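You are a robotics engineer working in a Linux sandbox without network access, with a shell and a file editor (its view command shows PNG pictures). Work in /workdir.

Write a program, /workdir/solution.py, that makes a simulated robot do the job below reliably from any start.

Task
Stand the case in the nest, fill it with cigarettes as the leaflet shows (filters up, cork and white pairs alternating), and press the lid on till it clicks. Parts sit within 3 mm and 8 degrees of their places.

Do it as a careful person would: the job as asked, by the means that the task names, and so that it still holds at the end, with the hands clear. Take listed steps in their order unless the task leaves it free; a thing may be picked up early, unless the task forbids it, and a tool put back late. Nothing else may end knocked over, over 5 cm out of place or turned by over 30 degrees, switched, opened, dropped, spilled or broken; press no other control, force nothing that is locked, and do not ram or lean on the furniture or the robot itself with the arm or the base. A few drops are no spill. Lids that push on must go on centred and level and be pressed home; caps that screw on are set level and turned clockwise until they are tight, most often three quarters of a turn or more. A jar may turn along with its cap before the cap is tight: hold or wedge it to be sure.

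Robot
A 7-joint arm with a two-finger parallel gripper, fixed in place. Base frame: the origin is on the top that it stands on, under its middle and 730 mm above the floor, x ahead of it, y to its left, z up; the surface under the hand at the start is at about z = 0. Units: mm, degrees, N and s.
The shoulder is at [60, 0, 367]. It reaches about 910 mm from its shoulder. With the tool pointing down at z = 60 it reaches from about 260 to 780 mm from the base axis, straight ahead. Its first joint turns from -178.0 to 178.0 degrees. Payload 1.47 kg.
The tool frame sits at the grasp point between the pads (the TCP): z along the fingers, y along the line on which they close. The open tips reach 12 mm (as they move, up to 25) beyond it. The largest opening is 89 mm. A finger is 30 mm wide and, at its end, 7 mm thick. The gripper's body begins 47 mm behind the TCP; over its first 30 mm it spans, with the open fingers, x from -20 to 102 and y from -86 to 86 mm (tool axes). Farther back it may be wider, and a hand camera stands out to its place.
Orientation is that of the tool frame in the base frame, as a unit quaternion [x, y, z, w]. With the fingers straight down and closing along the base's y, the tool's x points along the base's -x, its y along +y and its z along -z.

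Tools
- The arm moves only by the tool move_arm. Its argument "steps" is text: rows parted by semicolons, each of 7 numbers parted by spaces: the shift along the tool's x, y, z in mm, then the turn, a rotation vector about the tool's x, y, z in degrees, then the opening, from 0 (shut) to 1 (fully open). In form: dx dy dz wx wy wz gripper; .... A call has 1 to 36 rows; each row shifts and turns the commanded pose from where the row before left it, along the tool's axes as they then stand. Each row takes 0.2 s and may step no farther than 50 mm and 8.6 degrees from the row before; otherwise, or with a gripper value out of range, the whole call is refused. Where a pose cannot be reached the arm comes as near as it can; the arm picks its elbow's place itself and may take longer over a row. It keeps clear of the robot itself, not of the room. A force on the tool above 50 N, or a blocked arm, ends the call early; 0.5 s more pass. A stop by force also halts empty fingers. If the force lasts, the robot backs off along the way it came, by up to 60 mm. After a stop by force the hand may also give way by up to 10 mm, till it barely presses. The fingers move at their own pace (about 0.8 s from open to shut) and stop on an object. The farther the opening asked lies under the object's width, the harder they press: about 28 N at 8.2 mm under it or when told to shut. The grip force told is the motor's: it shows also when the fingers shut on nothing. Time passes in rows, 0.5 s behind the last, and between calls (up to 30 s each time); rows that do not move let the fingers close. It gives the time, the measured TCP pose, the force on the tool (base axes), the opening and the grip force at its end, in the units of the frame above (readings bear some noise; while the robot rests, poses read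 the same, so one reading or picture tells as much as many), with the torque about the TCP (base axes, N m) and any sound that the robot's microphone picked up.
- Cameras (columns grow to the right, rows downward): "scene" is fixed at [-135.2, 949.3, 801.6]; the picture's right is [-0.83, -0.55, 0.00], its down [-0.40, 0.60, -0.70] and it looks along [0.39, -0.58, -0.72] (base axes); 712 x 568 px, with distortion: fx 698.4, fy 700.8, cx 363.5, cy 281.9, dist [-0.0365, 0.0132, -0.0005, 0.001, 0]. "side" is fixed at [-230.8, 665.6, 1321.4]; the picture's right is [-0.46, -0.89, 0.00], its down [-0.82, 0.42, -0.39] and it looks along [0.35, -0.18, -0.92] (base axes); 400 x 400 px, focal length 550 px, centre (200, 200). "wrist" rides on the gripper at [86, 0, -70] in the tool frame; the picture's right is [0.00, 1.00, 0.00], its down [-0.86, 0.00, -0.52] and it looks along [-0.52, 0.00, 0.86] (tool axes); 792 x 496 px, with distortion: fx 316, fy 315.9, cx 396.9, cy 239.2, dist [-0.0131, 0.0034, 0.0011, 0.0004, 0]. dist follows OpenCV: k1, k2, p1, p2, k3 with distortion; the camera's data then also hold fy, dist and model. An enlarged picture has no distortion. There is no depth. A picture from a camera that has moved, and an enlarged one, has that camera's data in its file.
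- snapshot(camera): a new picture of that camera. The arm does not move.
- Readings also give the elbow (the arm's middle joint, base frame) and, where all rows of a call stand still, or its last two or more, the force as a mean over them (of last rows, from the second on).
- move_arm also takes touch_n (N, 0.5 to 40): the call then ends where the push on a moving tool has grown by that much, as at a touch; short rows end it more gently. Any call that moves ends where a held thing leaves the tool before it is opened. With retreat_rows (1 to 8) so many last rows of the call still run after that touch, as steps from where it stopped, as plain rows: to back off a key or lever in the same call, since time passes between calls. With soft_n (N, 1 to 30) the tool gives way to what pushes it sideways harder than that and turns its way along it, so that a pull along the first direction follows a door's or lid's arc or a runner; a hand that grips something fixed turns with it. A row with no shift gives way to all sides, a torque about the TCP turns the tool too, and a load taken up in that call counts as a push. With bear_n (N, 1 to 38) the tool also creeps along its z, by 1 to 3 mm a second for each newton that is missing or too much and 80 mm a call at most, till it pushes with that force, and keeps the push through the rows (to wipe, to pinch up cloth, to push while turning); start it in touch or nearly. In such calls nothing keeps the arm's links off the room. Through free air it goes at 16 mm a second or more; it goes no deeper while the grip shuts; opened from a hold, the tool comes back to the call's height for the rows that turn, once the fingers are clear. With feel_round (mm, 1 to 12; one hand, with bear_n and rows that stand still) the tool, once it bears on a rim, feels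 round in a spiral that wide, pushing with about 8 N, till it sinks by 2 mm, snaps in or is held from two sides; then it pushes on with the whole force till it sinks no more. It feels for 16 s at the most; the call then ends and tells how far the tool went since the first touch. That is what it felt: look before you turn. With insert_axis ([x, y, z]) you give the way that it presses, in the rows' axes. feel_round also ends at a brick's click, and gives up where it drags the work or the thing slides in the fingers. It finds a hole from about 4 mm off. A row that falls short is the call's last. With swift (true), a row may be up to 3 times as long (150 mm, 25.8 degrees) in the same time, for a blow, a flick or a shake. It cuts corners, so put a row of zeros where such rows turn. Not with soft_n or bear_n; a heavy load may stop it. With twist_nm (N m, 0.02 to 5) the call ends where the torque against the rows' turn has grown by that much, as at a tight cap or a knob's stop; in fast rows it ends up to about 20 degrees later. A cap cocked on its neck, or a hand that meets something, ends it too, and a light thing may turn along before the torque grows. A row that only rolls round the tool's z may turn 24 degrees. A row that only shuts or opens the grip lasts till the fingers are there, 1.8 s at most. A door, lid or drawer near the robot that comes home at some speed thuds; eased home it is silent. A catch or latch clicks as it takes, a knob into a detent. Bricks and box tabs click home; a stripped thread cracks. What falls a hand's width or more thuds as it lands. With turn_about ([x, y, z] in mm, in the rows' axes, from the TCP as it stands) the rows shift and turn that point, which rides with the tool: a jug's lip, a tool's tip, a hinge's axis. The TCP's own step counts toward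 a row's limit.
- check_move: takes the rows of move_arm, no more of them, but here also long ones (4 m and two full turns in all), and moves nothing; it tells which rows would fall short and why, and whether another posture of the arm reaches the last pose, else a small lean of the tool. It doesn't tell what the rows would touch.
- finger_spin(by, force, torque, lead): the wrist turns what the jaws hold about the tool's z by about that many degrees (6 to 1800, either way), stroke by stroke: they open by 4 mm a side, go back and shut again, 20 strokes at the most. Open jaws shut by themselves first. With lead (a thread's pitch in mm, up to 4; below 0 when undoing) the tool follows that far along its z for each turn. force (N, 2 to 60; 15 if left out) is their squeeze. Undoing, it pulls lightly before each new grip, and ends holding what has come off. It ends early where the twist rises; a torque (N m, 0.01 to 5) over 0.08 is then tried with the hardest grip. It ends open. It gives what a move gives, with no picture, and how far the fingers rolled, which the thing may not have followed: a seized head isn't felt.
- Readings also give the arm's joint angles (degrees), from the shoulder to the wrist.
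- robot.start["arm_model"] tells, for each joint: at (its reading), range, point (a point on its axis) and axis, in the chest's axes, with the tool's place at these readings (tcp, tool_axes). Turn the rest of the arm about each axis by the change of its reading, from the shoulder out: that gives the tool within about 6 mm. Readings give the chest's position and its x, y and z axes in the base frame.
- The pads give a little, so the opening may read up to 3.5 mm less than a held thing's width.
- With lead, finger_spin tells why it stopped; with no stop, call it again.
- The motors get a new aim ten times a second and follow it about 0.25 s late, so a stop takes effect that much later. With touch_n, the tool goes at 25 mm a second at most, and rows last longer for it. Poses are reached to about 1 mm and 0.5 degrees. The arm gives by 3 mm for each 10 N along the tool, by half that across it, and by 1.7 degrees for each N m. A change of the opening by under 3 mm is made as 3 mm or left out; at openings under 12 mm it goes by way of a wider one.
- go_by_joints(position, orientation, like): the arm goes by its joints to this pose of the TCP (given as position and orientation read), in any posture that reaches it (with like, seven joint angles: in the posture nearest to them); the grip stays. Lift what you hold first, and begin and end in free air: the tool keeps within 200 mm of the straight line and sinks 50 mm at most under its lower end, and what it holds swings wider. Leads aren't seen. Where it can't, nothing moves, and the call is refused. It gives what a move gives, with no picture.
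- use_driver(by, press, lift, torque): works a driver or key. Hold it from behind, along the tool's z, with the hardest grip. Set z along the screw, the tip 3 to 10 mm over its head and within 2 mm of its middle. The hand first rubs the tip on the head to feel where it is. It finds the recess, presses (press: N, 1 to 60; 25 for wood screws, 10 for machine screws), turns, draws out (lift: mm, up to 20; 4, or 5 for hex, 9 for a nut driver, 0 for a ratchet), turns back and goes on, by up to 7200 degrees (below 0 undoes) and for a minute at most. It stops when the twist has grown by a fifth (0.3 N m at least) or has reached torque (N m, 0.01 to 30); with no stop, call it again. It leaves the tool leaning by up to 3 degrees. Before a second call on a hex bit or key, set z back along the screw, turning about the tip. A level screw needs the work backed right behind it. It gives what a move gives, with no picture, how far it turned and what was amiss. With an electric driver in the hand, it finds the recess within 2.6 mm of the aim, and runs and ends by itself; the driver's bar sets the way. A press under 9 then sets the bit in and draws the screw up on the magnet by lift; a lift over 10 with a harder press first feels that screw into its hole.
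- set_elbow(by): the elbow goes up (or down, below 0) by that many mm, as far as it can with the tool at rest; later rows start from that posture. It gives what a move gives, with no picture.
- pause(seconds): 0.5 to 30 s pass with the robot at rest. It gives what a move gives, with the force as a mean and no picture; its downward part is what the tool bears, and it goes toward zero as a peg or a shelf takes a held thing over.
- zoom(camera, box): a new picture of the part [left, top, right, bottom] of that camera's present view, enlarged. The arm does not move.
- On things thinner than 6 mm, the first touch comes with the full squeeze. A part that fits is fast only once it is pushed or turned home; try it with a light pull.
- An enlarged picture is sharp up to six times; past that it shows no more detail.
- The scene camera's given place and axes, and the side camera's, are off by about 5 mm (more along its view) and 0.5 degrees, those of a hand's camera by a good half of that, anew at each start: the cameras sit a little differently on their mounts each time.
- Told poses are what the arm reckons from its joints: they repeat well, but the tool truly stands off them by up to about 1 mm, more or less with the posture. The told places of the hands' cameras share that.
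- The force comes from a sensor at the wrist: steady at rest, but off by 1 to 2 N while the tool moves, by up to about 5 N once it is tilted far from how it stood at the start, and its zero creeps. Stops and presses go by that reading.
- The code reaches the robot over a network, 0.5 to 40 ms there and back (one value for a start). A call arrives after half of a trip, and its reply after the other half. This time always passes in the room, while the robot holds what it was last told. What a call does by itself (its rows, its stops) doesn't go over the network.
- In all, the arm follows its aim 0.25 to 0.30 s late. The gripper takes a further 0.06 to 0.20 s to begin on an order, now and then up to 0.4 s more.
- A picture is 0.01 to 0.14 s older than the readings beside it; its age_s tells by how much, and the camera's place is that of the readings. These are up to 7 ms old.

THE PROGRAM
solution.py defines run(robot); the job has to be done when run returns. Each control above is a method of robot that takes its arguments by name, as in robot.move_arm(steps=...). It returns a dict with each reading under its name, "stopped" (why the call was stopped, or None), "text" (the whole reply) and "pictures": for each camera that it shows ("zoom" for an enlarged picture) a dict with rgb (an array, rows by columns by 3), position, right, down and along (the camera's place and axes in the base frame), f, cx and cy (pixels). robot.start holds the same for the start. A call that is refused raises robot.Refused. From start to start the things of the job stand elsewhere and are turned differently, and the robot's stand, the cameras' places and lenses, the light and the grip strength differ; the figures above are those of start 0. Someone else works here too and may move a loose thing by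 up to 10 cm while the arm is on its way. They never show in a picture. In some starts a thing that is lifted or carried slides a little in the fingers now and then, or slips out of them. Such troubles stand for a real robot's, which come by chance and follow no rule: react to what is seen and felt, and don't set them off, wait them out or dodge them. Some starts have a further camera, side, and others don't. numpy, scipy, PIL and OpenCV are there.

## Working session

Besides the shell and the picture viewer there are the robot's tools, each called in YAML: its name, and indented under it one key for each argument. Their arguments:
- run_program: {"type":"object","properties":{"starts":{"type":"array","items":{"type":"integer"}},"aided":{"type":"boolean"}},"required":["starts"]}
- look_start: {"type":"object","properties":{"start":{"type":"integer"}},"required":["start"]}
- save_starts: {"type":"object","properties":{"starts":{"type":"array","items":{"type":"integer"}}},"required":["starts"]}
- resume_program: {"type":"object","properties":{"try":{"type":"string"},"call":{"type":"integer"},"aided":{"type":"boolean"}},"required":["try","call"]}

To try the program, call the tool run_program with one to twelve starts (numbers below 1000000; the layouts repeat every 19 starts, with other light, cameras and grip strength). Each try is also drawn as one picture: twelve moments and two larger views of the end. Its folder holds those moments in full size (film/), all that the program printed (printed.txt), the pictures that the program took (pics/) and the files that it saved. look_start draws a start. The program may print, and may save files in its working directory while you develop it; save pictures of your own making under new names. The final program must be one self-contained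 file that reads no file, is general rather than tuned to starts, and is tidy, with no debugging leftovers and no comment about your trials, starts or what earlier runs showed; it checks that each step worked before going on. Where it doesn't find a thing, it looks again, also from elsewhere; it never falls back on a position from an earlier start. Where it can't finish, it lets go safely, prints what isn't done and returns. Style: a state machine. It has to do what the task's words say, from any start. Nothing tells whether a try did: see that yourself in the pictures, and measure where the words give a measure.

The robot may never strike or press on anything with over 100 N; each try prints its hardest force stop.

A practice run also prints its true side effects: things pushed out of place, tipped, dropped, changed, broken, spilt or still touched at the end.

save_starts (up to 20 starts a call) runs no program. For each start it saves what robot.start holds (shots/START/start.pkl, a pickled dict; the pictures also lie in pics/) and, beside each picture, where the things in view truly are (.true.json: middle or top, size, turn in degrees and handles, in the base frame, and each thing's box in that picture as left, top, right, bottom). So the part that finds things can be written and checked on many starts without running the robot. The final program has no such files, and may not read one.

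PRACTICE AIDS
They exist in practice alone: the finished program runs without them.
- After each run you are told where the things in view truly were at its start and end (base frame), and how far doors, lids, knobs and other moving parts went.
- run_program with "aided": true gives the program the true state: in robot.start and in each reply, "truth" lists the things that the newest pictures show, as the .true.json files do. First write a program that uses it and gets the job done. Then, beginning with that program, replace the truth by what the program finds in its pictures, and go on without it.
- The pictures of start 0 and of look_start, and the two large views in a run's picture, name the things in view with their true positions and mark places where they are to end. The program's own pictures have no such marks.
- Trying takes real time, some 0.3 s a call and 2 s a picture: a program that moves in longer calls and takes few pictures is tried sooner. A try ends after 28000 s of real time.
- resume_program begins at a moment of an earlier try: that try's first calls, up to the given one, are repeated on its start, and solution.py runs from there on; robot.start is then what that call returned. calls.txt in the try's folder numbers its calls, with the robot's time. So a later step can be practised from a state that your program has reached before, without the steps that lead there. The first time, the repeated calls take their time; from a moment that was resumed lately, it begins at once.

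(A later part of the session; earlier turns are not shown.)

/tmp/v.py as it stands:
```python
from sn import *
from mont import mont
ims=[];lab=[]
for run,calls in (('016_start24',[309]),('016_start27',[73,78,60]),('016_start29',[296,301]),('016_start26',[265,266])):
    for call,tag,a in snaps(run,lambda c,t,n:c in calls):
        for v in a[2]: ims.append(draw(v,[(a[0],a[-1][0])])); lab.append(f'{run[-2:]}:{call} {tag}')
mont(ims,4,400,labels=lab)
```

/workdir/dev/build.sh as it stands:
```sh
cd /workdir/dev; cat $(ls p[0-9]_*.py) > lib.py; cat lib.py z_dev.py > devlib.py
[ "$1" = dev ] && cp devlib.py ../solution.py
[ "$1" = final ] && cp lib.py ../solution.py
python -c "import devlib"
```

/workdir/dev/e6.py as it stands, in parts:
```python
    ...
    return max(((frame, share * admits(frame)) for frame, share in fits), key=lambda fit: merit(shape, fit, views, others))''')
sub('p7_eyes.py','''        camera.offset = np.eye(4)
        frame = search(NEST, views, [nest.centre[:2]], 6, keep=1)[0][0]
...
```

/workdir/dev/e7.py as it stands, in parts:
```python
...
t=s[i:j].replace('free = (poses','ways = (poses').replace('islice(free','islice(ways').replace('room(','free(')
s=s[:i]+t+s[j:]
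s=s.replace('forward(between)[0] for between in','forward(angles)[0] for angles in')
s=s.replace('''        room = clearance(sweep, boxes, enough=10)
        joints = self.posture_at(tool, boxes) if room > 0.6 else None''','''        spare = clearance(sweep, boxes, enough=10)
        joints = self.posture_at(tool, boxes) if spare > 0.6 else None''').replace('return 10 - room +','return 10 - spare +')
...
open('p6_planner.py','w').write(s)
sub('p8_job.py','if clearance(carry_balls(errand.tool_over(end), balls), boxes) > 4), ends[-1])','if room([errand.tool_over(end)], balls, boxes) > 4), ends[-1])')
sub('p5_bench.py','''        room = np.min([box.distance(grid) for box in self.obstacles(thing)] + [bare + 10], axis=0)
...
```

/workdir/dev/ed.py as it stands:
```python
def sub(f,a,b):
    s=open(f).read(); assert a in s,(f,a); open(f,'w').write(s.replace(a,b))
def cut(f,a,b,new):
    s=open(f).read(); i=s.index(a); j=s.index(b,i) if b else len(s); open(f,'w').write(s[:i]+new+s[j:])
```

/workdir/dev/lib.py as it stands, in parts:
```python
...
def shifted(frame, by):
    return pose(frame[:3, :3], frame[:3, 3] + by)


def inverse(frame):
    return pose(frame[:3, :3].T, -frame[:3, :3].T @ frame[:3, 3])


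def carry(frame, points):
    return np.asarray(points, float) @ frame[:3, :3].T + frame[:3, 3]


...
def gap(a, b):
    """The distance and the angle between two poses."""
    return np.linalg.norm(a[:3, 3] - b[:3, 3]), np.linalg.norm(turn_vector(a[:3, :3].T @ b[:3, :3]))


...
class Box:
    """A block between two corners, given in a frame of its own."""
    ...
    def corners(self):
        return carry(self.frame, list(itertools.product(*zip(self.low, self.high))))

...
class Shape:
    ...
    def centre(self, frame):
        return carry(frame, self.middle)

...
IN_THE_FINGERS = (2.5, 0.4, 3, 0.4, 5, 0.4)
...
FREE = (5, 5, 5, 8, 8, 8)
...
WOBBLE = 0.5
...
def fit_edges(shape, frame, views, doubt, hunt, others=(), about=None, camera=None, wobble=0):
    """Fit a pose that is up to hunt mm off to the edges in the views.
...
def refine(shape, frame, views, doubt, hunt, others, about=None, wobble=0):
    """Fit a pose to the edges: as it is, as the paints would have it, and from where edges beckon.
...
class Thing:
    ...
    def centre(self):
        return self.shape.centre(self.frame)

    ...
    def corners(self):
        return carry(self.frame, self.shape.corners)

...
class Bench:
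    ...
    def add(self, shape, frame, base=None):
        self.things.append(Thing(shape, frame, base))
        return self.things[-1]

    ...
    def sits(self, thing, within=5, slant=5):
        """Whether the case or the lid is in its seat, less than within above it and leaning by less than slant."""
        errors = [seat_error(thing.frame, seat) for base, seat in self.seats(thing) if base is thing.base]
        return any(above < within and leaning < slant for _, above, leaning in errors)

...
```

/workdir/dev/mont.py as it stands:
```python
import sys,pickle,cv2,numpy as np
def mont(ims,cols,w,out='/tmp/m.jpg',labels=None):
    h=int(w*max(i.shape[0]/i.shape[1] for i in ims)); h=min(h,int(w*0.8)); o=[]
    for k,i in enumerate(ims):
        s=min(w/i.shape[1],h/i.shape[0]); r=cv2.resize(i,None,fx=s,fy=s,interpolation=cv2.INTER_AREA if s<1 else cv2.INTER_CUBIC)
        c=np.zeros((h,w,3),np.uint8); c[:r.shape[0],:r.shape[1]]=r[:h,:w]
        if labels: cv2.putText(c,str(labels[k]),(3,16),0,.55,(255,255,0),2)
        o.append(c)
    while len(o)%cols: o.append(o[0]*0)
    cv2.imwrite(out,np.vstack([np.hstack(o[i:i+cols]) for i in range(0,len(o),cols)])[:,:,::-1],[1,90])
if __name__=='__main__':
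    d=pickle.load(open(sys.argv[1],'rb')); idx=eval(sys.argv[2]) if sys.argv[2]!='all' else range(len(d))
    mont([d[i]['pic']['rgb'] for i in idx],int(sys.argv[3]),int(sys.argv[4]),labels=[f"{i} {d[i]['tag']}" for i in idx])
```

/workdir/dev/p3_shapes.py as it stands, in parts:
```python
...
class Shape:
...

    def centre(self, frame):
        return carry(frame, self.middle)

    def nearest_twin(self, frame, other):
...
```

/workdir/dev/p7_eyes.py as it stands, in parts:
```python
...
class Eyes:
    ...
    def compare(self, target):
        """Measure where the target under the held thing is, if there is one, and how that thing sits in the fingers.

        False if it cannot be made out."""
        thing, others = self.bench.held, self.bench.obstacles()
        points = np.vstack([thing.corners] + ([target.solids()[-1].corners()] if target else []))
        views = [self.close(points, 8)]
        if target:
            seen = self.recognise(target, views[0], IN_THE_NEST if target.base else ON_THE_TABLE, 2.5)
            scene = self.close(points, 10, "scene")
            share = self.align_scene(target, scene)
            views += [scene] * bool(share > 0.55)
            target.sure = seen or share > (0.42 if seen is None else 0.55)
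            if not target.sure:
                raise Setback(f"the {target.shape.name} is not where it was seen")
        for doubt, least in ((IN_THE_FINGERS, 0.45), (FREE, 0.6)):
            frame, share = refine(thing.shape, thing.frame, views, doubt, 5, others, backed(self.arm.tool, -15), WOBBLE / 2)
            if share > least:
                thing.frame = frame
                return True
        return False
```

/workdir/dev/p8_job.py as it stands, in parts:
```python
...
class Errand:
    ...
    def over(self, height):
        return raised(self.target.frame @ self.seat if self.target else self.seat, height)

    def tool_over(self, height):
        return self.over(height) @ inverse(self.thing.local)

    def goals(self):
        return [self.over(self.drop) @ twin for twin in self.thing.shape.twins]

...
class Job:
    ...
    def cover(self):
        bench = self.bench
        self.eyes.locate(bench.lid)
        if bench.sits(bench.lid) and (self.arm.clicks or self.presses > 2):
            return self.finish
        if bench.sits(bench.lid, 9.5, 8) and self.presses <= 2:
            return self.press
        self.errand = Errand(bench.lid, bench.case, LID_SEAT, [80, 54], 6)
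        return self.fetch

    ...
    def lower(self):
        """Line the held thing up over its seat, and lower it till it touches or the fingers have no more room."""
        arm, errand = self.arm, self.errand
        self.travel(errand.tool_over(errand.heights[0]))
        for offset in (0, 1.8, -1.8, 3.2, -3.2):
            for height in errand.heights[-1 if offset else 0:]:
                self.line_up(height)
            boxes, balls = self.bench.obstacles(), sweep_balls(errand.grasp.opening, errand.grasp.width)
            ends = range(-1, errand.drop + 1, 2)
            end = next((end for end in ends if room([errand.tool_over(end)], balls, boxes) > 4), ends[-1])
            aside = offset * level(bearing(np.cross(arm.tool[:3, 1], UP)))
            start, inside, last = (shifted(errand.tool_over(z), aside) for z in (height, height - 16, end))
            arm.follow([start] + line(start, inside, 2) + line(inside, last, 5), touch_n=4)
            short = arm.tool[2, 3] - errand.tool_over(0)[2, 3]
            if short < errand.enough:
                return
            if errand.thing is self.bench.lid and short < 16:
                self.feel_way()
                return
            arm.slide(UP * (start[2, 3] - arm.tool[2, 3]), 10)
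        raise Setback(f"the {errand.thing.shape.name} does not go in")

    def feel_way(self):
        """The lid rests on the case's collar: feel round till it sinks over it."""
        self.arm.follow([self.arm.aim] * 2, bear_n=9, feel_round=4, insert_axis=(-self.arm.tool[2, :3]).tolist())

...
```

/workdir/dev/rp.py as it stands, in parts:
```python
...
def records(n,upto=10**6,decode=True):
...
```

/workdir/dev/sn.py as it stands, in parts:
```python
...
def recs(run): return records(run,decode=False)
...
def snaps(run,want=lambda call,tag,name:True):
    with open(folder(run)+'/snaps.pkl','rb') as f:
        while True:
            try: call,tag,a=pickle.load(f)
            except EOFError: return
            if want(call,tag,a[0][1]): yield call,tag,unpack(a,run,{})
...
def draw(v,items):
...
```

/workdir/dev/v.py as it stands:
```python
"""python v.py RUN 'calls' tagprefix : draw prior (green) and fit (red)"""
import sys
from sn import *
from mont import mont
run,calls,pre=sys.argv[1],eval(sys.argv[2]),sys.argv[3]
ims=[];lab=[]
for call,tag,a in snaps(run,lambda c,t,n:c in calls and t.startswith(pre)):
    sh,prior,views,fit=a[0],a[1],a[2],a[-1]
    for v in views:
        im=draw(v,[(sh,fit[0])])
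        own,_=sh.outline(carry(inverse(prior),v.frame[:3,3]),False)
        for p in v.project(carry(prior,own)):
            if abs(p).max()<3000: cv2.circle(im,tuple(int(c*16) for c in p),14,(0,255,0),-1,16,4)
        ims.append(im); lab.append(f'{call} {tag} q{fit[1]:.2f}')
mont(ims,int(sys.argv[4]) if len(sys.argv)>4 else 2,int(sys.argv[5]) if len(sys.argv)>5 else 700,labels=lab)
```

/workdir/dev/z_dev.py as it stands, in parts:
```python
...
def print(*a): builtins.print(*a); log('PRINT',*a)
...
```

View /workdir/runs/024_start91/film.png

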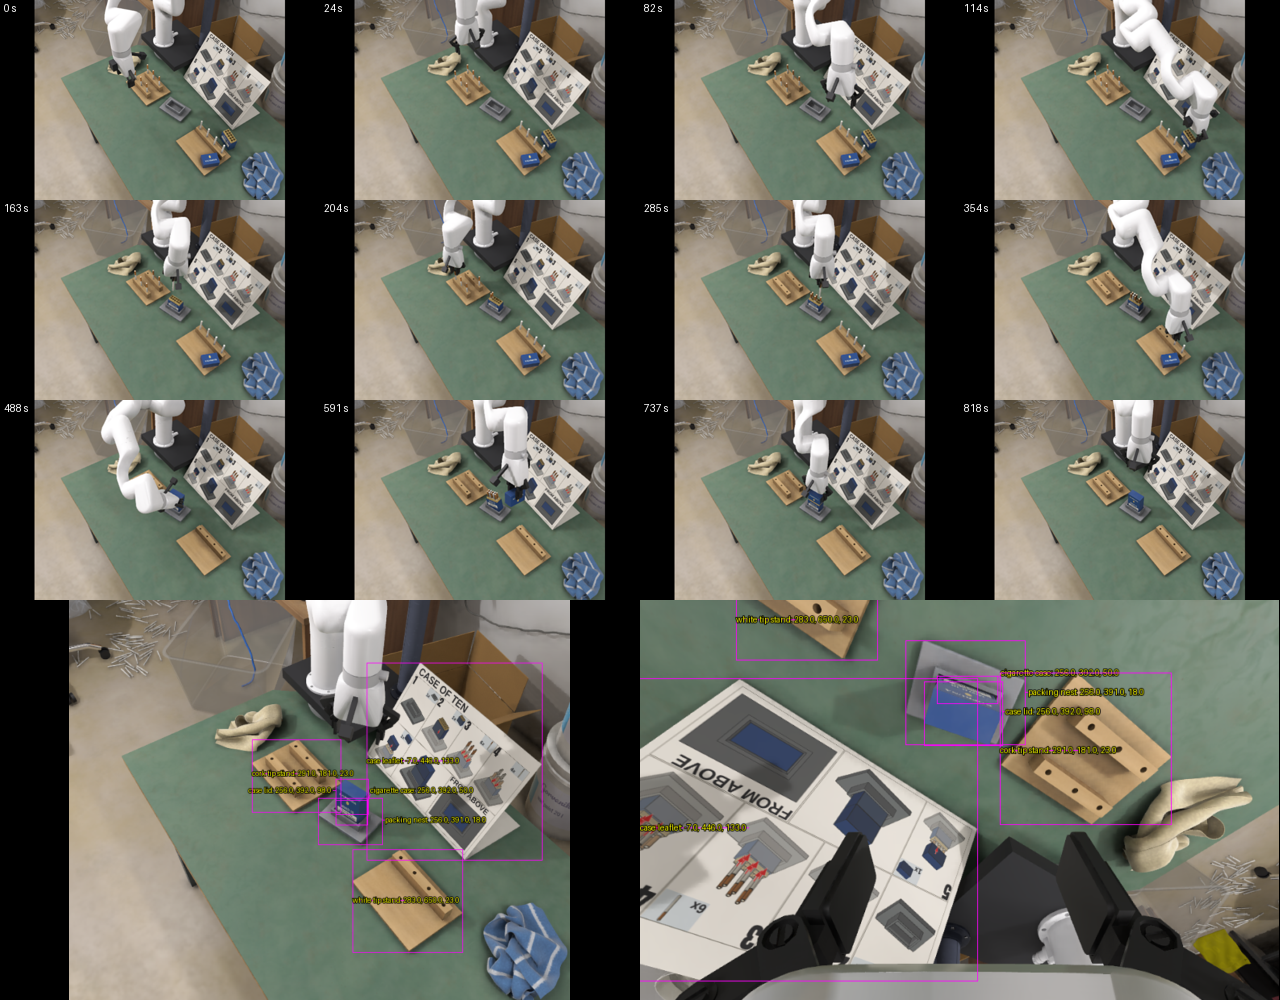

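```bash
cd /workdir/dev; sed -n '148,160p;207,229p' ../runs/024_start91/log.txt | cut -c1-160; for d in ../runs/02[0-4]*; do echo "$(basename $d | cut -c1-3,10-) $(grep -h "felt\|lowered lid" $d/log.txt | sed -E 's/.*felt ([0-9.-]{4}).*/F\1/; s/.*lowered lid \[ *[0-9.-]+ +[0-9.-]+ +([0-9.-]+) *\].*/\1/' | tr '\n' ' ')"; done | column -c 180
```

```text
[282] confirm lid [500.  189.9  18.1] tilt 90.5 moved [ 0.9 -0.9 -0.7] 0.4deg q0.92 m1.00 
[285] grip True 69.1
[289]   target case [255.  390.8  51. ] tilt 0.0 moved [ 0.2  1.1 -0. ] 0.4deg q0.83 m0.96 
[290]   scene case q0.94
[290]   held(2) lid [253.7 389.2 182.6] tilt 0.9 moved [-0.7 -0.6  3.2] 0.8deg q0.56 m0.82 
[292]   target case [255.1 390.7  51. ] tilt 0.0 moved [ 0.2 -0.2 -0. ] 0.1deg q0.91 m0.90 
[293]   scene case q0.92
[293]   held(2) lid [255.9 390.5 179.3] tilt 0.1 moved [ 0.2 -0.1  0.2] 0.2deg q0.61 m0.82 
[296]   target case [255.5 390.3  51. ] tilt 0.0 moved [ 0.3 -0.3 -0. ] 0.1deg q0.86 m0.83 
[297]   scene case q0.90
[297]   held(2) lid [255.  389.  151.2] tilt 0.4 moved [-0.1 -1.1 -1.2] 0.4deg q0.80 m0.80 
[299]   REPLY move_arm stopped in row 16: touch [278.9, 399.2, 128.4] | None [-0.9, 0.5, 1.5] 70.7
[301] felt 12.558966238310433
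[436]   scene case q0.94
[436]   held(2) lid [255.6 391.1 152.8] tilt 0.1 moved [ 0.6 -0.3 -0.3] 0.3deg q0.86 m0.86 
[438]   REPLY move_arm stopped in row 16: touch [255.5, 393.1, 128.3] | None [-0.3, 0.4, 0.6] 70.7
[440] felt 11.735452918429587
[440] lowered lid [255.7 388.4  87. ] [2.  1.8 7.4]
[446] identify lid [253.9 389.4 109.7] tilt 1.0 moved [-1.5  1.  -1.3] 0.7deg q0.80 m0.94 
[446] choose lid 2 w72/88 skew 0 lean 1/0 head 18/17 to [255.2 391.   75.3] 1.1s
[448] confirm lid [254.6 389.2 110. ] tilt 0.8 moved [ 0.7 -0.2  0.3] 0.2deg q0.77 m0.91 
[451] grip True 70.7
[455]   target case [255.3 390.1  51.4] tilt 0.0 moved [ 0.1 -0.9  0.1] 0.2deg q0.78 m0.71 
[456]   scene case q0.92
[456]   held(2) lid [255.6 389.6 178.8] tilt 0.4 moved [ 0.2 -1.1  0.1] 0.6deg q0.84 m0.93 
[459]   target case [255.5 390.2  51.3] tilt 0.0 moved [ 0.2  0.  -0. ] 0.1deg q0.93 m0.73 
[460]   scene case q0.91
[460]   held(2) lid [255.7 390.3 152.8] tilt 0.5 moved [-0.  -0.1 -0.2] 0.2deg q0.92 m0.93 
[462]   REPLY move_arm stopped in row 16: touch [256.3, 392.4, 128.4] | None [-0.6, 0.8, 0.5] 70.7
[464] felt 3.541686878110312
[464] lowered lid [255.7 390.6  78.9] [-0.9 -2.9  6.9]
[470] identify lid [255.7 391.1 102.9] tilt 1.1 moved [-0.2  0.2  0. ] 0.6deg q0.84 m0.96 
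[473]   REPLY move_arm stopped in row 9: touch [256.2, 391.6, 149.0] | None [-0.5, 1.0, 0.2] 0.0
[476]   REPLY move_arm  [258.7, 392.7, 145.8] | snap [-2.1, -7.2, 24.3] 0.0
[482] identify lid [255.1 390.8  98.3] tilt 1.1 moved [-0.6 -0.3 -4.6] 0.6deg q0.79 m0.94 
[483] PRINT Done: the case is filled and shut.bash: column: command not found
```

```bash
cd /workdir/dev; for d in ../runs/02[0-4]*; do echo -n "$(basename $d | cut -c1-3,10-): $(grep -h "felt\|lowered lid" $d/log.txt | sed -E 's/.*felt ([0-9.-]{4}).*/F\1/; s/.*lowered lid \[ *[0-9.-]+ +[0-9.-]+ +([0-9.-]+) *\].*/\1/' | tr '\n' ' ')| "; done; echo; python - <<'E'
from rp import *
R=records('024_start91',470,decode=False)
for k in (298,299,300,301,437,438,439,440,461,462,463,464):
    n,a,r=R[k]; print(k,n,{x:y for x,y in a.items() if x!='steps'},r.get('position'),r.get('contact_force'),r.get('moment'),r.get('stopped'))
print(R[300][2]['text'][:900]); print(R[301][2]['text'][:900])
E
python v.py 024_start91 '[296,297,435,436,459,460]' "  " 3 520
```

```text
02038: 18. 75.9 | 02039: 75.4 | 02040: 75.8 | 02041: | 02042: 76.8 | 02043: 18.7 78.3 | 02044: 77.6 | 02045: 76.3 | 02146: -1.2 77. | 02147: 77.8 | 02148: 2.1 76.1 | 02149: | 02150: F0.00 75.9 | 02151: 76.3 | 02152: 19.1 76.7 | 02153: 17.7 76. | 02254: F1.29 76. | 02255: 76.1 | 02256: 18.9 75.9 | 02257: | 02258: 75.4 | 02259: 74.9 | 02260: 19.1 F0.46 77.2 | 02261: 77. | 02362: 18. 16.6 F2.11 76.7 | 02363: -0.6 75.8 | 02364: F10.6 84.9 F2.69 77.4 | 02365: 17.9 F10.2 85.4 | 02366: 76.5 | 02367: 76.5 | 02368: 76.2 | 02369: F1.45 76.9 | 02476: 18.6 75. | 02477: 76.5 | 02478: 75.2 | 02479: 19.7 F-1.9 73.1 | 02480: F0.70 76.7 | 02489: 76.7 | 02490: 18.9 77.1 | 02491: 17.6 F12.5 87.5 2.3 F11.7 87. F3.54 78.9 | 
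298 move_arm {} [279.2, 398.3, 169.0] [-0.7, 0.7, -0.3] [-0.09, -0.05, 0.07] None
299 move_arm {'touch_n': 4} [278.9, 399.2, 128.4] [-0.9, 0.5, 1.5] [-0.14, -0.03, 0.07] stopped in row 16: the force on the tool changed by as much as was asked; the commanded pose now lies on the row's line, as far along as the tool got
300 pause {'seconds': 0.5} [279.0, 399.3, 128.4] [-1.0, 0.6, 1.6] [-0.14, -0.04, 0.07] None
301 move_arm {'bear_n': 9, 'feel_round': 4, 'insert_axis': [-0.7852713139543605, 0.0016196355819940444, 0.6191496913194532]} [277.8, 401.3, 127.9] [0.6, 1.4, 5.0] [-0.25, -0.09, 0.12] None
437 move_arm {} [255.1, 392.9, 170.3] [-0.1, 0.6, -0.5] [-0.08, -0.02, -0.01] None
438 move_arm {'touch_n': 4} [255.5, 393.1, 128.3] [-0.3, 0.4, 0.6] [-0.18, -0.07, -0.02] stopped in row 16: the force on the tool changed by as much as was asked; the commanded pose now lies on the row's line, as far along as the tool got
439 pause {'seconds': 0.5} [254.9, 393.3, 128.5] [-0.6, 1.1, 0.1] [-0.13, -0.07, -0.02] None
440 move_arm {'bear_n': 9, 'feel_round': 4, 'insert_axis': [-0.01046389536104639, 0.0025499745002549984, 0.9999420005799943]} [254.8, 390.4, 128.8] [2.0, 1.8, 7.4] [-0.28, -0.32, 0.07] None
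461 move_arm {} [256.0, 391.8, 170.2] [-0.4, 1.0, -0.6] [-0.15, -0.08, -0.01] None
462 move_arm {'touch_n': 4} [256.3, 392.4, 128.4] [-0.6, 0.8, 0.5] [-0.16, -0.1, -0.02] stopped in row 16: the force on the tool changed by as much as was asked; the commanded pose now lies on the row's line, as far along as the tool got
463 pause {'seconds': 0.5} [255.9, 391.7, 128.4] [-0.7, 0.8, -0.5] [-0.13, -0.12, -0.01] None
464 move_arm {'bear_n': 9, 'feel_round': 4, 'insert_axis': [0.009100778324473136, -0.006717621961825514, 0.9999360226479826]} [256.2, 392.6, 120.0] [-0.9, -2.9, 6.9] [-0.12, -0.03, -0.04] None
clock: 470.9
position: [279.0, 399.3, 128.4]
orientation: [-0.126, 0.891, -0.062, -0.432]
contact_force: [-1.0, 0.6, 1.6]
mean force: [-0.97, 0.63, 1.49]
moment: [-0.14, -0.04, 0.07]
width: 70.7
gripper_force: 28.0
joint angles: [12.1, 63.7, 50.5, 85.8, -11.3, 89.1, -131.9]
elbow: [322.9, 98.1, 467.1]
chest position: [0.0, 0.0, 367.1]
chest axes: [[1.0, 0.0, 0.0], [0.0, 1.0, 0.0], [0.0, 0.0, 1.0]]
clock: 488.0
position: [277.8, 401.3, 127.9]
orientation: [-0.146, 0.888, -0.072, -0.429]
contact_force: [0.6, 1.4, 5.0]
mean force: [-0.4, 0.25, 7.69]
moment: [-0.25, -0.09, 0.12]
width: 70.7
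gripper_force: 28.2
joint angles: [13.8, 64.3, 50.4, 83.9, -12.4, 90.9, -132.8]
elbow: [320.9, 105.9, 463.8]
joints allow a turn about the tool's z of: [340.0, -70.0]
the tool went since the first touch: [-1.3, 2.0, 0.1]
chest position: [0.0, 0.0, 367.1]
chest axes: [[1.0, 0.0, 0.0], [0.0, 1.0, 0.0001], [0.0, -0.0001, 1.0]]Traceback (most recent call last):
  File "/workdir/dev/v.py", line 15, in <module>
    mont(ims,int(sys.argv[4]) if len(sys.argv)>4 else 2,int(sys.argv[5]) if len(sys.argv)>5 else 700,labels=lab)
    ~~~~^^^^^^^^^^^^^^^^^^^^^^^^^^^^^^^^^^^^^^^^^^^^^^^^^^^^^^^^^^^^^^^^^^^^^^^^^^^^^^^^^^^^^^^^^^^^^^^^^^^^^^^^
  File "/workdir/dev/mont.py", line 3, in mont
    h=int(w*max(i.shape[0]/i.shape[1] for i in ims)); h=min(h,int(w*0.8)); o=[]
            ~~~^^^^^^^^^^^^^^^^^^^^^^^^^^^^^^^^^^^^
ValueError: max() iterable argument is empty
```

View /tmp/m.jpg

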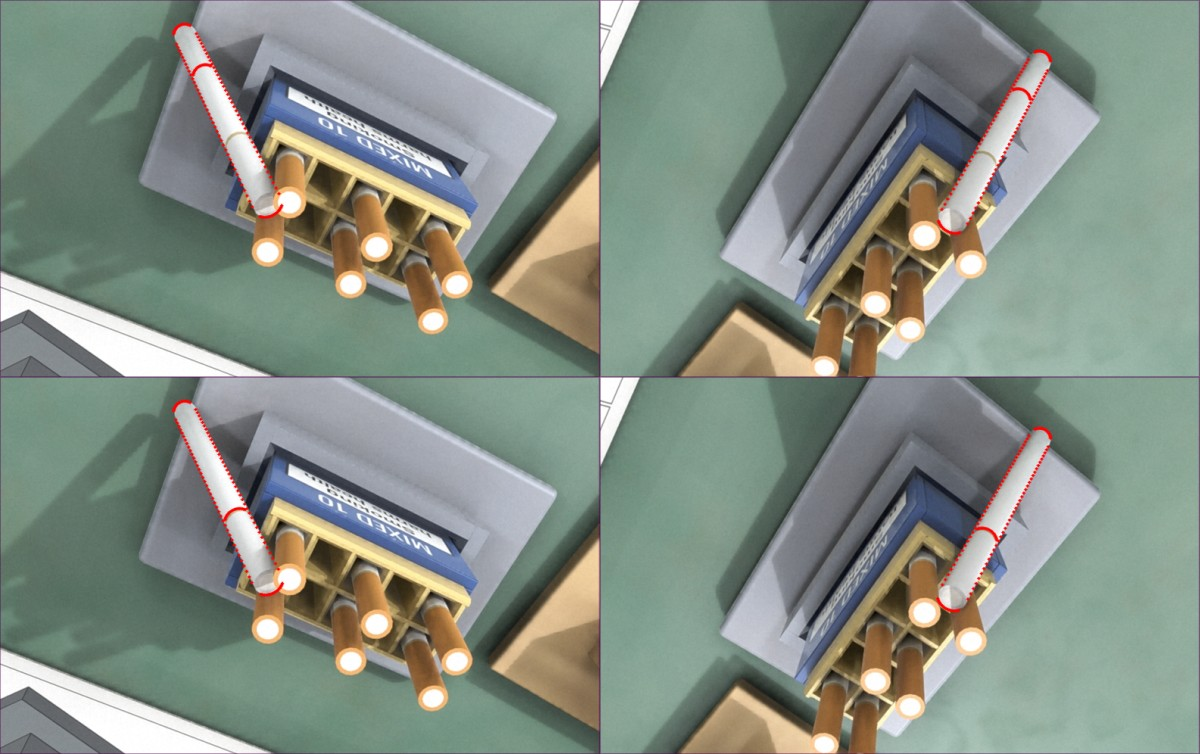

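```bash
cd /workdir/dev; cat > v2.py <<'E'
"""lid over case with both fits: python v2.py RUN '[calls]'"""
import sys
from sn import *
from mont import mont
run,calls=sys.argv[1],eval(sys.argv[2]); ims=[]; lab=[]; tgt=None
for call,tag,a in snaps(run,lambda c,t,n:c in calls or c+1 in calls):
    if tag=='target': tgt=(a[0],a[-1][0])
    if tag.startswith('held(') and call in calls:
        for v in a[2]: ims.append(draw(v,[(a[0],a[-1][0]),tgt])); lab.append(call)
mont(ims,int(sys.argv[3]),int(sys.argv[4]),labels=lab)
E
python v2.py 024_start91 '[297,436]' 2 790
```

```text
(no output)
```

View /tmp/m.jpg

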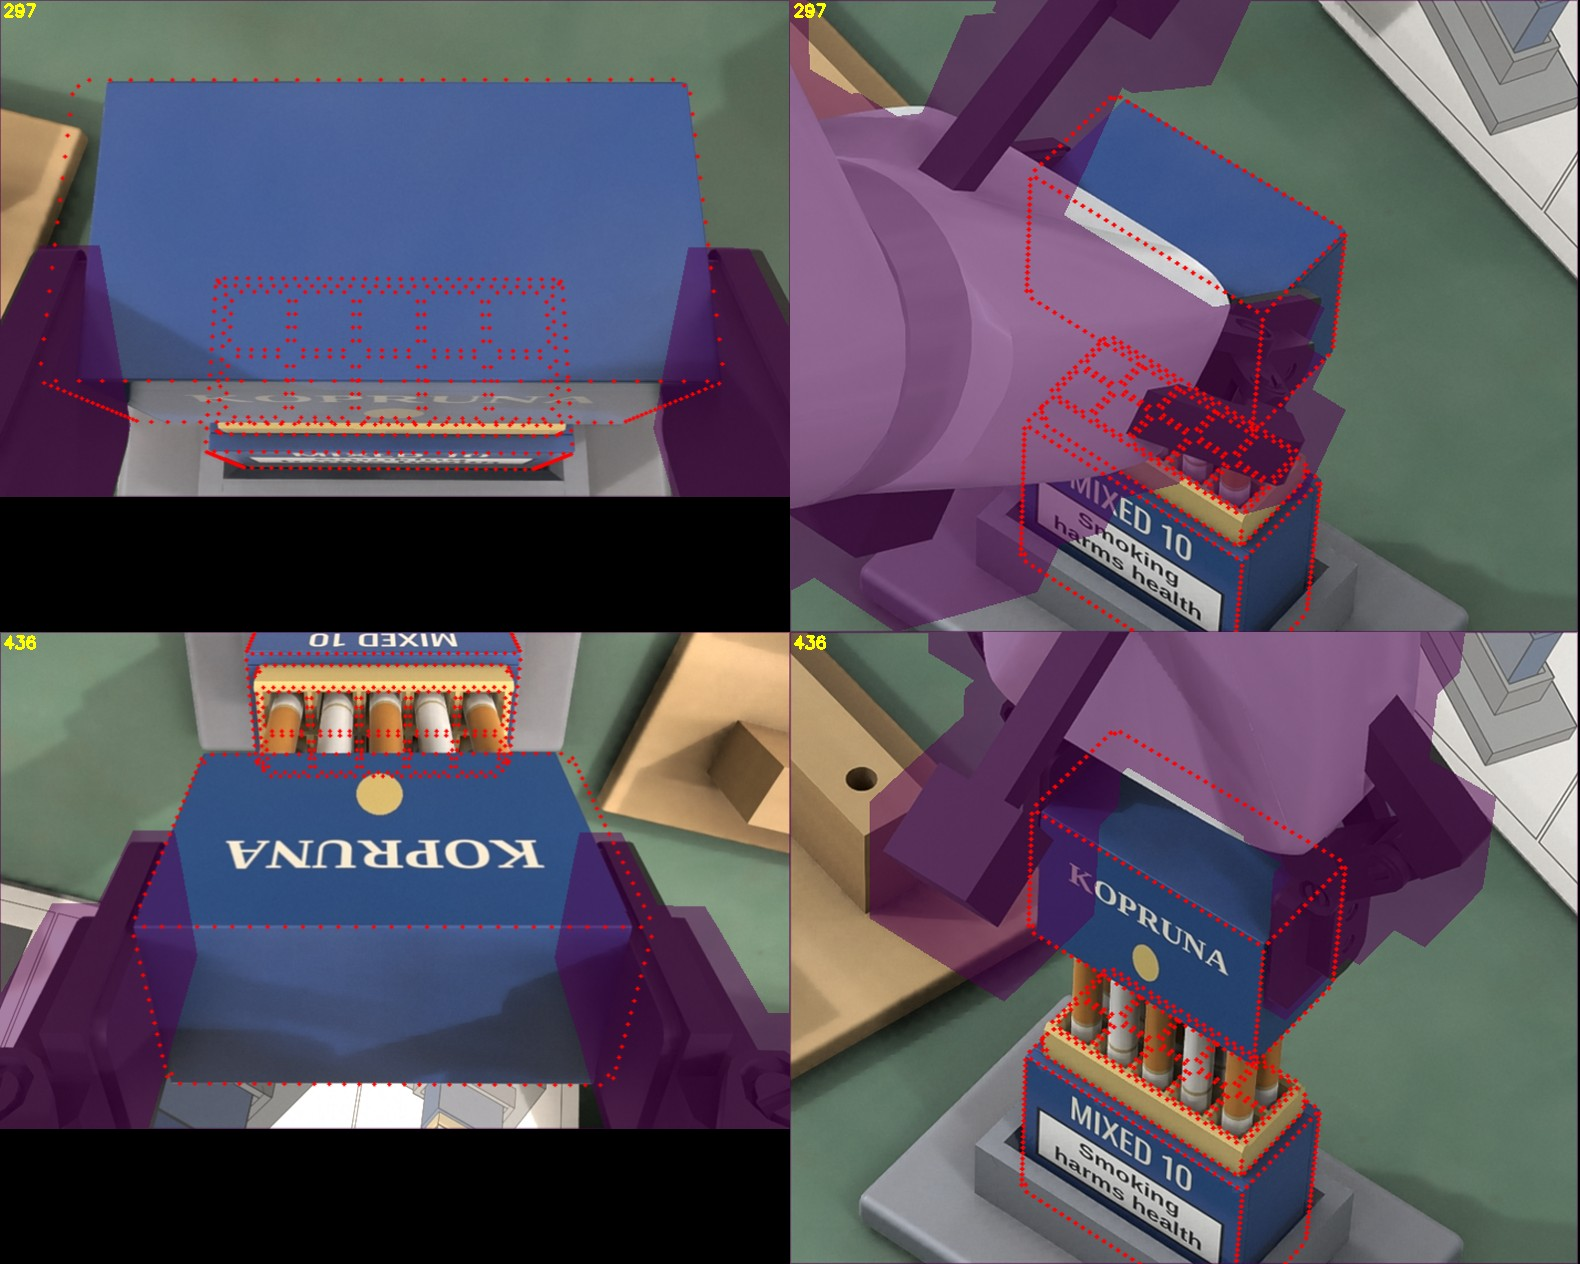

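```bash
cd /workdir/dev; cat > t_sq.py <<'E'
import glob,sys,copy
from sn import *
def squeezed(shape,axis,by):
    s=copy.copy(shape); k=np.ones(6); k[axis]=1-by/np.ptp(shape.corners[:,axis])
    s.sharp_edges=s.all_edges=shape.sharp_edges*k; s.boxes=[Box(b.low*k[:3],b.high*k[:3]) for b in shape.boxes]; return s
for d in sorted(glob.glob('/workdir/runs/02[34]_*'))[int(sys.argv[1])::2]:
    run=d.split('/')[-1]; R=recs(run); done=set()
    for call,tag,a in snaps(run,lambda c,t,n:t=='held(2)' and n in('lid','case')):
        shape,frame,views,doubt,hunt,others,about,r=a
        w=next(x[2]['width'] for x in R[call::-1] if 'width' in x[2]); gf=next(x[2]['gripper_force'] for x in R[call::-1] if 'width' in x[2])
        if (shape.name,round(w)) in done or r[1]<.4: continue
        done.add((shape.name,round(w)))
        axis=np.abs(r[0][:3,:3].T@about[:3,1]).argmax(); out=[]
        for by in (0,1,2,3,4,5):
            f0=shifted(r[0],about[:3,1]*(about[:3,1]@(about[:3,3]-shape.centre(r[0]))))
            f,q=fit_edges(squeezed(shape,axis,by),f0,views[:1],(2.5,2,3,.4,5,.4),2,others,about); out.append((q,carry(inverse(about),shape.centre(f))[1]))
        b=int(np.argmax([o[0] for o in out]))
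        print(run[4:],call,shape.name,axis,w,gf,[round(o[0],2) for o in out],'best',b,f'y {out[b][1]:.1f} was {carry(inverse(about),shape.centre(r[0]))[1]:.1f}',flush=True)
E
(python t_sq.py 0 > /tmp/a.txt & python t_sq.py 1 > /tmp/b.txt; wait; cat /tmp/a.txt /tmp/b.txt | sed 's/np.float64//g; s/[()]//g' | sort -k3,3 -s)
```

```text
start62 56 case 0 70.7 26.3 [0.76, 0.78, 0.81, 0.76, 0.75, 0.76] best 2 y 0.4 was -0.4
start66 112 case 0 70.7 19.2 [0.92, 0.93, 0.96, 0.91, 0.91, 0.85] best 2 y 0.3 was 0.3
start68 55 case 0 70.8 23.0 [0.79, 0.88, 0.96, 0.76, 0.75, 0.69] best 2 y -0.6 was -0.2
start76 59 case 1 34.3 20.5 [0.88, 0.89, 0.8, 0.79, 0.74, 0.69] best 1 y 0.1 was 0.3
start78 59 case 0 70.6 24.3 [0.81, 0.82, 0.94, 0.74, 0.78, 0.77] best 2 y -0.5 was -0.1
start80 57 case 0 70.8 26.1 [0.68, 0.8, 0.92, 0.73, 0.77, 0.71] best 2 y -0.6 was -1.0
start90 57 case 1 34.0 22.0 [0.88, 0.92, 0.83, 0.83, 0.79, 0.66] best 1 y 0.2 was 0.0
start63 55 case 0 70.7 20.1 [0.92, 0.97, 0.94, 0.94, 0.95, 0.93] best 1 y -0.3 was -0.3
start65 104 case 0 70.8 25.9 [0.78, 0.89, 0.97, 0.79, 0.82, 0.72] best 2 y 0.1 was 0.2
start67 58 case 0 65.2 4.3 [0.95, 0.97, 0.8, 0.85, 0.84, 0.81] best 1 y 0.3 was 0.1
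start69 68 case 0 70.7 26.8 [0.76, 0.77, 0.82, 0.76, 0.71, 0.68] best 2 y 0.2 was 0.9
start77 59 case 0 70.8 26.6 [0.73, 0.77, 0.93, 0.91, 0.78, 0.76] best 2 y -0.7 was -0.1
start79 59 case 0 71.0 22.9 [0.88, 0.98, 0.82, 0.85, 0.85, 0.85] best 1 y 0.2 was 0.2
start89 61 case 1 34.3 15.6 [0.92, 0.95, 0.81, 0.84, 0.83, 0.67] best 1 y 0.1 was 0.0
start91 54 case 0 70.7 26.3 [0.8, 0.9, 0.93, 0.86, 0.77, 0.77] best 2 y 0.4 was 0.1
start62 346 lid 0 69.7 22.8 [0.85, 0.84, 0.91, 0.99, 0.95, 0.84] best 3 y 0.6 was -0.1
start64 298 lid 0 69.1 23.5 [0.92, 0.92, 0.87, 0.92, 0.75, 0.8] best 3 y 0.7 was 1.5
start64 322 lid 0 70.7 27.4 [0.82, 0.92, 0.87, 0.73, 0.75, 0.75] best 1 y 0.3 was -0.2
start66 344 lid 0 70.7 19.7 [0.89, 0.94, 0.93, 0.85, 0.82, 0.81] best 1 y 0.2 was 1.1
start68 302 lid 0 71.3 23.0 [0.94, 0.98, 0.93, 0.88, 0.88, 0.89] best 1 y -0.3 was 0.7
start76 296 lid 0 70.7 19.6 [0.86, 0.93, 0.92, 0.92, 0.7, 0.81] best 1 y -0.5 was -0.4
start78 277 lid 0 69.4 22.6 [0.87, 0.83, 0.9, 0.83, 0.75, 0.77] best 2 y -0.5 was -0.3
start80 299 lid 1 33.2 25.3 [0.72, 0.83, 0.79, 0.61, 0.63, 0.61] best 1 y -0.6 was 0.1
start90 446 lid 0 70.8 19.3 [0.89, 0.92, 0.99, 0.81, 0.82, 0.87] best 2 y 0.1 was 1.0
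start63 297 lid 0 70.7 19.9 [0.9, 0.95, 0.92, 0.83, 0.86, 0.85] best 1 y 0.3 was 0.8
start65 363 lid 0 69.2 20.7 [0.8, 0.88, 0.92, 0.99, 0.99, 0.9] best 3 y -0.3 was 0.6
start67 323 lid 0 70.8 21.8 [0.88, 0.95, 0.99, 0.97, 0.87, 0.87] best 2 y 0.6 was 0.1
start69 373 lid 0 69.2 24.6 [0.82, 0.82, 0.86, 0.95, 0.96, 0.8] best 4 y 0.2 was 0.6
start77 283 lid 0 70.0 25.0 [0.87, 0.86, 0.86, 0.95, 0.86, 0.82] best 3 y -0.6 was 0.1
start79 322 lid 0 69.6 21.5 [0.87, 0.72, 0.77, 0.99, 0.83, 0.8] best 3 y -0.5 was -0.3
start89 280 lid 0 71.4 15.4 [0.89, 0.93, 0.98, 0.91, 0.86, 0.82] best 2 y 0.4 was 0.6
start91 290 lid 0 69.8 17.1 [0.8, 0.78, 0.91, 0.94, 0.99, 0.9] best 4 y 0.2 was -0.2
start91 432 lid 0 69.1 18.7 [0.78, 0.82, 0.9, 0.97, 0.8, 0.81] best 3 y 0.3 was 1.7
start91 456 lid 0 70.7 27.7 [0.85, 0.96, 0.97, 0.8, 0.79, 0.81] best 2 y 0.6 was 1.2
```

```bash
cd /workdir/dev; for d in ../runs/02[0-4]*; do awk '/identify lid/{l=$0} /row 9: touch.*0\.0$/{split(l,a,"]"); n=split(a[2],b," "); match(l,/tilt [0-9.]+/); printf "%s/%s", b[n], substr(l,RSTART+5,RLENGTH-5); getline; printf "%s  ", ($0 ~ /snap/) ? "+" : "-"}' $d/log.txt; done; echo; grep -h snap ../runs/02[0-4]*/log.txt | sed -E 's/.*snap \[[^,]*,[^,]*, ([0-9.]+).*/\1/' | sort -n | tr '\n' ' '
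```

```text
100.3/1.1+  100.4/0.1-  100.1/0.1+  100.2/1.0+  100.3/0.7+  101.1/0.1+  99.8/0.1+  100.3/0.8+  99.6/0.4+  100.2/0.2+  100.5/0.4+  100.2/0.4+  100.3/0.3+  100.4/0.1+  100.1/0.8+  100./1.1+  100.4/0.2+  100.2/0.4+  100./0.2+  100.1/2.3+  100.7/0.2+  100.7/0.2+  100.4/0.4-  104.1/3.6+  99.4/0.5-  99.4/0.5-  99.4/0.5-  99.6/0.4-  99.6/1.1+  100.4/0.1+  100.1/0.2+  105.9/7.4-  102.9/1.1+  
0.0 0.4 0.6 0.7 1.1 1.1 1.8 11.2 11.3 11.3 11.4 11.4 11.5 11.5 11.5 11.7 11.7 11.7 11.8 11.9 11.9 11.9 11.9 12.1 12.3 12.3 12.3 12.4 13.3 16.9 17.7 18.1 18.2 18.2 24.0 24.3 37.8 
```

```bash
cd /workdir/dev; for f in $(grep -l "snap.* 37.8\|snap.* 24\.[03]\]" ../runs/02[0-4]*/log.txt); do echo $f; grep -B3 -A1 snap $f | cut -c1-150; done; for f in ../runs/02[0-4]*/log.txt; do if grep -q "snap.*, [01]\.[0-9]\]" $f; then echo $f; grep -h snap $f | cut -c1-150; fi; done | head -16
```

```text
../runs/023_start65/log.txt
[371] lowered lid [487.2 135.   85.4] [-1.3 -0.5  7.5]
[377] identify lid [481.6 144.  103.6] tilt 2.7 moved [-5.3  8.7 -5.8] 1.7deg q0.62 m0.90 err [ 0.6  2.  -0.4] tilt 9
[380]   REPLY move_arm stopped in row 8: touch [481.7, 145.6, 154.6] | None [0.4, 0.0, 0.9] 0.0
[385]   REPLY move_arm  [491.4, 143.6, 146.7] | snap [-0.7, -8.0, 37.8] 0.0
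[391] identify lid [483.7 139.6  97.6] tilt 0.5 moved [ 2.1 -4.4 -6. ] 3.2deg q0.74 m1.00 err [ 0.7 -0.4 -0.4] tilt 0
../runs/023_start69/log.txt
[387] untwist [-34.1   7.4  -0.1 125.9   0.1  46.7 -30.7]
[389] identify lid [ 468.1 -263.9  104.1] tilt 3.6 moved [1.2 0.8 3.2] 2.1deg q0.83 m0.85 err [0.1 0.1 1.1] tilt 3
[392]   REPLY move_arm stopped in row 9: touch [467.0, -263.4, 151.4] | None [-0.4, -1.2, 0.9] 0.0
[395]   REPLY move_arm  [471.5, -265.9, 146.3] | snap [-4.0, 1.1, 24.0] 0.0
[401] identify lid [ 455.4 -265.5   23.2] tilt 4.9 moved [-12.7  -1.6 -80.9] 6.9deg q0.73 m0.95 err [-13.6  -1.5 -74.8] tilt 0
../runs/024_start91/log.txt
[464] lowered lid [255.7 390.6  78.9] [-0.9 -2.9  6.9]
[470] identify lid [255.7 391.1 102.9] tilt 1.1 moved [-0.2  0.2  0. ] 0.6deg q0.84 m0.96 
[473]   REPLY move_arm stopped in row 9: touch [256.2, 391.6, 149.0] | None [-0.5, 1.0, 0.2] 0.0
[476]   REPLY move_arm  [258.7, 392.7, 145.8] | snap [-2.1, -7.2, 24.3] 0.0
[482] identify lid [255.1 390.8  98.3] tilt 1.1 moved [-0.6 -0.3 -4.6] 0.6deg q0.79 m0.94 
../runs/020_start39/log.txt
[279]   REPLY move_arm stopped in row 9: touch [234.3, 339.8, 147.4] | snap [-0.3, -0.5, 1.1] 0.0
../runs/020_start45/log.txt
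[296]   REPLY move_arm stopped in row 8: touch [270.9, 353.9, 147.6] | snap [0.0, 0.0, 0.6] 0.0
../runs/022_start54/log.txt
[334]   REPLY move_arm stopped in row 8: touch [517.5, 152.9, 147.7] | snap [-0.4, 0.0, 0.4] 0.0
../runs/023_start68/log.txt
[318]   REPLY move_arm stopped in row 9: touch [507.3, 179.0, 147.4] | snap [-0.1, 0.3, 0.7] 0.0
../runs/024_start76/log.txt
[303]   REPLY move_arm  [276.8, 456.3, 116.2] | snap [-0.1, 0.4, 1.8] 88.7
../runs/024_start77/log.txt
[301]   REPLY move_arm stopped in row 9: touch [237.1, 339.0, 148.0] | snap [0.2, 0.0, 1.1] 0.0
../runs/024_start80/log.txt
[310]   REPLY move_arm stopped in row 2: it sank and bears again, or is held from two sides [219.6, 429.7, 136.4] | snap [0.9, -1.2, 0.0] 34.0
```

```bash
cd /workdir/dev; cat > e8.py <<'E'
from ed import *
sub('p3_shapes.py','''    def centre(self, frame):
        return carry(frame, self.middle)
''','''    def pinched(self, across, opening):
        """The shape as it looks between fingers that have shut to that opening, along the direction across."""
        axis, scale, shape = np.abs(across).argmax(), np.ones(6), copy.copy(self)
        scale[axis] = np.clip(opening / np.ptp(self.corners[:, axis]), 0.94, 1)
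        middle = np.r_[self.middle, 0, 0, 0]
        shape.sharp_edges = shape.all_edges = (self.sharp_edges - middle) * scale + middle
        shape.boxes = [Box(*(np.array([box.low, box.high]) - self.middle) * scale[:3] + self.middle) for box in self.boxes]
        return shape

    def centre(self, frame):
        return carry(frame, self.middle)
''')
sub('p7_eyes.py','''        for doubt, least in ((IN_THE_FINGERS, 0.45), (FREE, 0.6)):
            frame, share = refine(thing.shape, thing.frame,''','''        shape = thing.shape.pinched(thing.local[1, :3], self.arm.width)
        for doubt, least in ((IN_THE_FINGERS, 0.45), (FREE, 0.6)):
            frame, share = refine(shape, thing.frame,''')
sub('p8_job.py','''            short = arm.tool[2, 3] - errand.tool_over(0)[2, 3]
            if short < errand.enough:
                return
            if errand.thing is self.bench.lid and short < 16:
                self.feel_way()
                return
''','''            if errand.thing is self.bench.lid and errand.enough <= errand.height() < 16:
                self.feel_way()
            if errand.height() < errand.enough:
                return
''')
sub('p8_job.py','''    def goals(self):''','''    def height(self):
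        """How far the thing is over its seat."""
        return self.thing.frame[2, 3] - self.over(0)[2, 3]

    def goals(self):''')
sub('p8_job.py','''        if bench.sits(bench.lid) and (self.arm.clicks or self.presses > 2):
            return self.finish
        if bench.sits(bench.lid, 9.5, 8) and self.presses <= 2:''','''        if bench.sits(bench.lid) and self.presses >= (1 if self.arm.clicks else 3):
            return self.finish
        if bench.sits(bench.lid, 9.5, 8) and self.presses < 3:''')
E
python e8.py; sh build.sh; cat > t_held3.py <<'E'
import glob,sys
from sn import *
for d in sorted(glob.glob('/workdir/runs/02[34]_*'))[int(sys.argv[1])::2]:
    run=d.split('/')[-1]; R=recs(run); out=[]
    for call,tag,a in snaps(run,lambda c,t,n:t.startswith('held(') and n in('lid','case')):
        shape,frame,views,doubt,hunt,others,about,r=a
        w=next(x[2]['width'] for x in R[call::-1] if 'width' in x[2])
        f0=shifted(frame,about[:3,1]*(about[:3,1]@(about[:3,3]-shape.centre(frame))))
        f,q=refine(shape.pinched((inverse(about)@frame)[1,:3],w),f0,views,doubt,hunt,others,about,WOBBLE/2)
        y=lambda f:carry(inverse(about),shape.centre(f))[1]
        out.append(f'{shape.name[0]}{len(views)} {r[1]:.2f}>{q:.2f} y{y(r[0]):.1f}>{y(f):.1f}'+(f' D{gap(f,r[0])[0]:.0f}/{gap(f,r[0])[1]:.0f}' if gap(f,r[0])[0]>2 or gap(f,r[0])[1]>1.5 else ''))
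    print(run[4:],' | '.join(out),flush=True)
E
(python t_held3.py 0 > /tmp/a.txt & python t_held3.py 1 > /tmp/b.txt; wait; cat /tmp/a.txt /tmp/b.txt)
```

```text
start62 c2 0.74>0.80 y-0.4>0.3 | c2 0.77>0.77 y-0.1>0.3 D1/2 | l1 0.81>0.94 y0.8>0.5 D3/1 | l1 0.81>0.80 y0.5>0.4 D8/4 | l1 0.88>0.78 y0.5>0.6 D8/4 | l2 0.74>0.92 y-0.1>0.7 | l2 0.76>0.94 y-0.3>0.6
start64 c1 0.36>0.37 y0.5>0.4 D4/4 | c1 0.81>0.74 y-1.8>-0.9 D3/1 | l2 0.73>0.76 y1.5>0.8 | l2 0.91>0.83 y1.4>-0.3 | l2 0.79>0.73 y-0.2>-0.0 | l2 0.85>0.80 y0.2>0.2
start66 c2 0.68>0.71 y0.3>0.7 | c2 0.69>0.74 y0.5>0.3 | l2 0.80>0.90 y1.1>0.2 | l2 0.89>0.93 y0.9>-0.0
start68 c2 0.74>0.88 y-0.2>-0.7 | c2 0.75>0.85 y-0.3>-0.5 | l2 0.78>0.82 y0.7>0.2 | l2 0.88>0.90 y0.9>0.3
start76 c2 0.85>0.88 y0.3>0.2 | c2 0.86>0.91 y0.3>0.2 | l1 0.83>0.85 y-0.3>-0.2 D2/1 | l2 0.71>0.74 y-0.4>-0.3 | l2 0.79>0.81 y-0.4>0.0
start78 c2 0.67>0.80 y-0.1>-0.3 | c2 0.74>0.83 y-0.2>-0.1 | l2 0.68>0.70 y-0.3>-0.2 D1/2 | l2 0.75>0.77 y-1.3>0.2
start80 c2 0.68>0.86 y-1.0>-0.4 | c2 0.72>0.82 y-0.8>-0.2 | l2 0.62>0.69 y0.1>-0.4 | l2 0.61>0.75 y0.3>-0.3 | l2 0.64>0.75 y0.3>-0.6
start90 c2 0.87>0.92 y0.0>-0.0 | c2 0.86>0.91 y0.1>-0.1 | l1 0.82>0.97 y0.0>-0.4 | l2 0.86>0.96 y1.0>0.2 | l2 0.91>0.92 y1.4>0.6
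start63 c2 0.84>0.87 y-0.3>-0.1 | c2 0.87>0.89 y-0.2>-0.4 | l2 0.24>0.27 y0.4>0.1 | l2 0.24>0.26 y0.3>0.4 | l1 0.44>0.50 y-0.0>-0.1 D3/1 | l2 0.78>0.88 y0.8>0.5 | l2 0.75>0.87 y0.8>0.3 | l2 0.85>0.87 y0.9>0.1
start65 c1 0.73>0.93 y-0.0>0.0 | c1 0.82>0.97 y0.2>0.5 | c2 0.69>0.87 y0.2>-0.1 | c2 0.76>0.85 y0.1>-0.4 | l1 0.71>0.90 y-0.6>-0.8 D3/1 | l2 0.80>0.97 y0.6>-0.1 | l2 0.83>0.94 y0.5>-0.7
start67 c2 0.59>0.33 y0.1>-0.1 | c2 0.89>0.65 y0.2>0.3 | c2 0.91>0.68 y0.3>0.5 | l2 0.90>0.92 y0.1>-0.1 | l2 0.84>0.95 y1.3>0.4
start69 c2 0.75>0.84 y0.9>-0.0 | c2 0.75>0.78 y1.1>0.3 | l2 0.46>0.62 y0.6>0.5 D2/1 | l2 0.59>0.70 y1.5>-0.1 D4/1
start77 c2 0.69>0.83 y-0.1>-0.6 | c2 0.76>0.90 y0.2>-0.3 | l2 0.60>0.70 y0.1>-0.8 | l2 0.81>0.84 y-0.5>-0.9
start79 c2 0.62>0.78 y0.2>0.1 D2/0 | c2 0.66>0.72 y0.4>0.4 | c2 0.72>0.75 y0.5>0.2 | l1 0.76>0.98 y-0.6>0.2 | l2 0.62>0.67 y-0.3>-0.3 D3/1 | l2 0.64>0.73 y-0.6>-0.1
start89 c2 0.89>0.93 y0.0>-0.1 | c2 0.91>0.95 y0.4>0.3 | l2 0.78>0.86 y0.6>1.1 | l2 0.77>0.90 y0.5>0.7
start91 c2 0.70>0.81 y0.1>0.3 | c2 0.74>0.86 y0.3>0.3 | l1 0.22>0.26 y-1.6>-1.4 D5/1 | l1 0.75>0.40 y-4.6>-0.0 D5/1 | l2 0.56>0.73 y-0.2>0.6 | l2 0.61>0.78 y-0.4>0.2 | l2 0.80>0.84 y-1.5>-0.2 | l1 0.89>0.90 y0.2>0.4 | c2 0.63>0.75 y0.8>0.6 | c2 0.66>0.77 y1.4>0.5 | l2 0.81>0.93 y1.7>0.1 | l2 0.86>0.93 y2.1>0.7 | l2 0.84>0.96 y1.2>0.4 | l2 0.92>0.89 y1.3>0.6
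```

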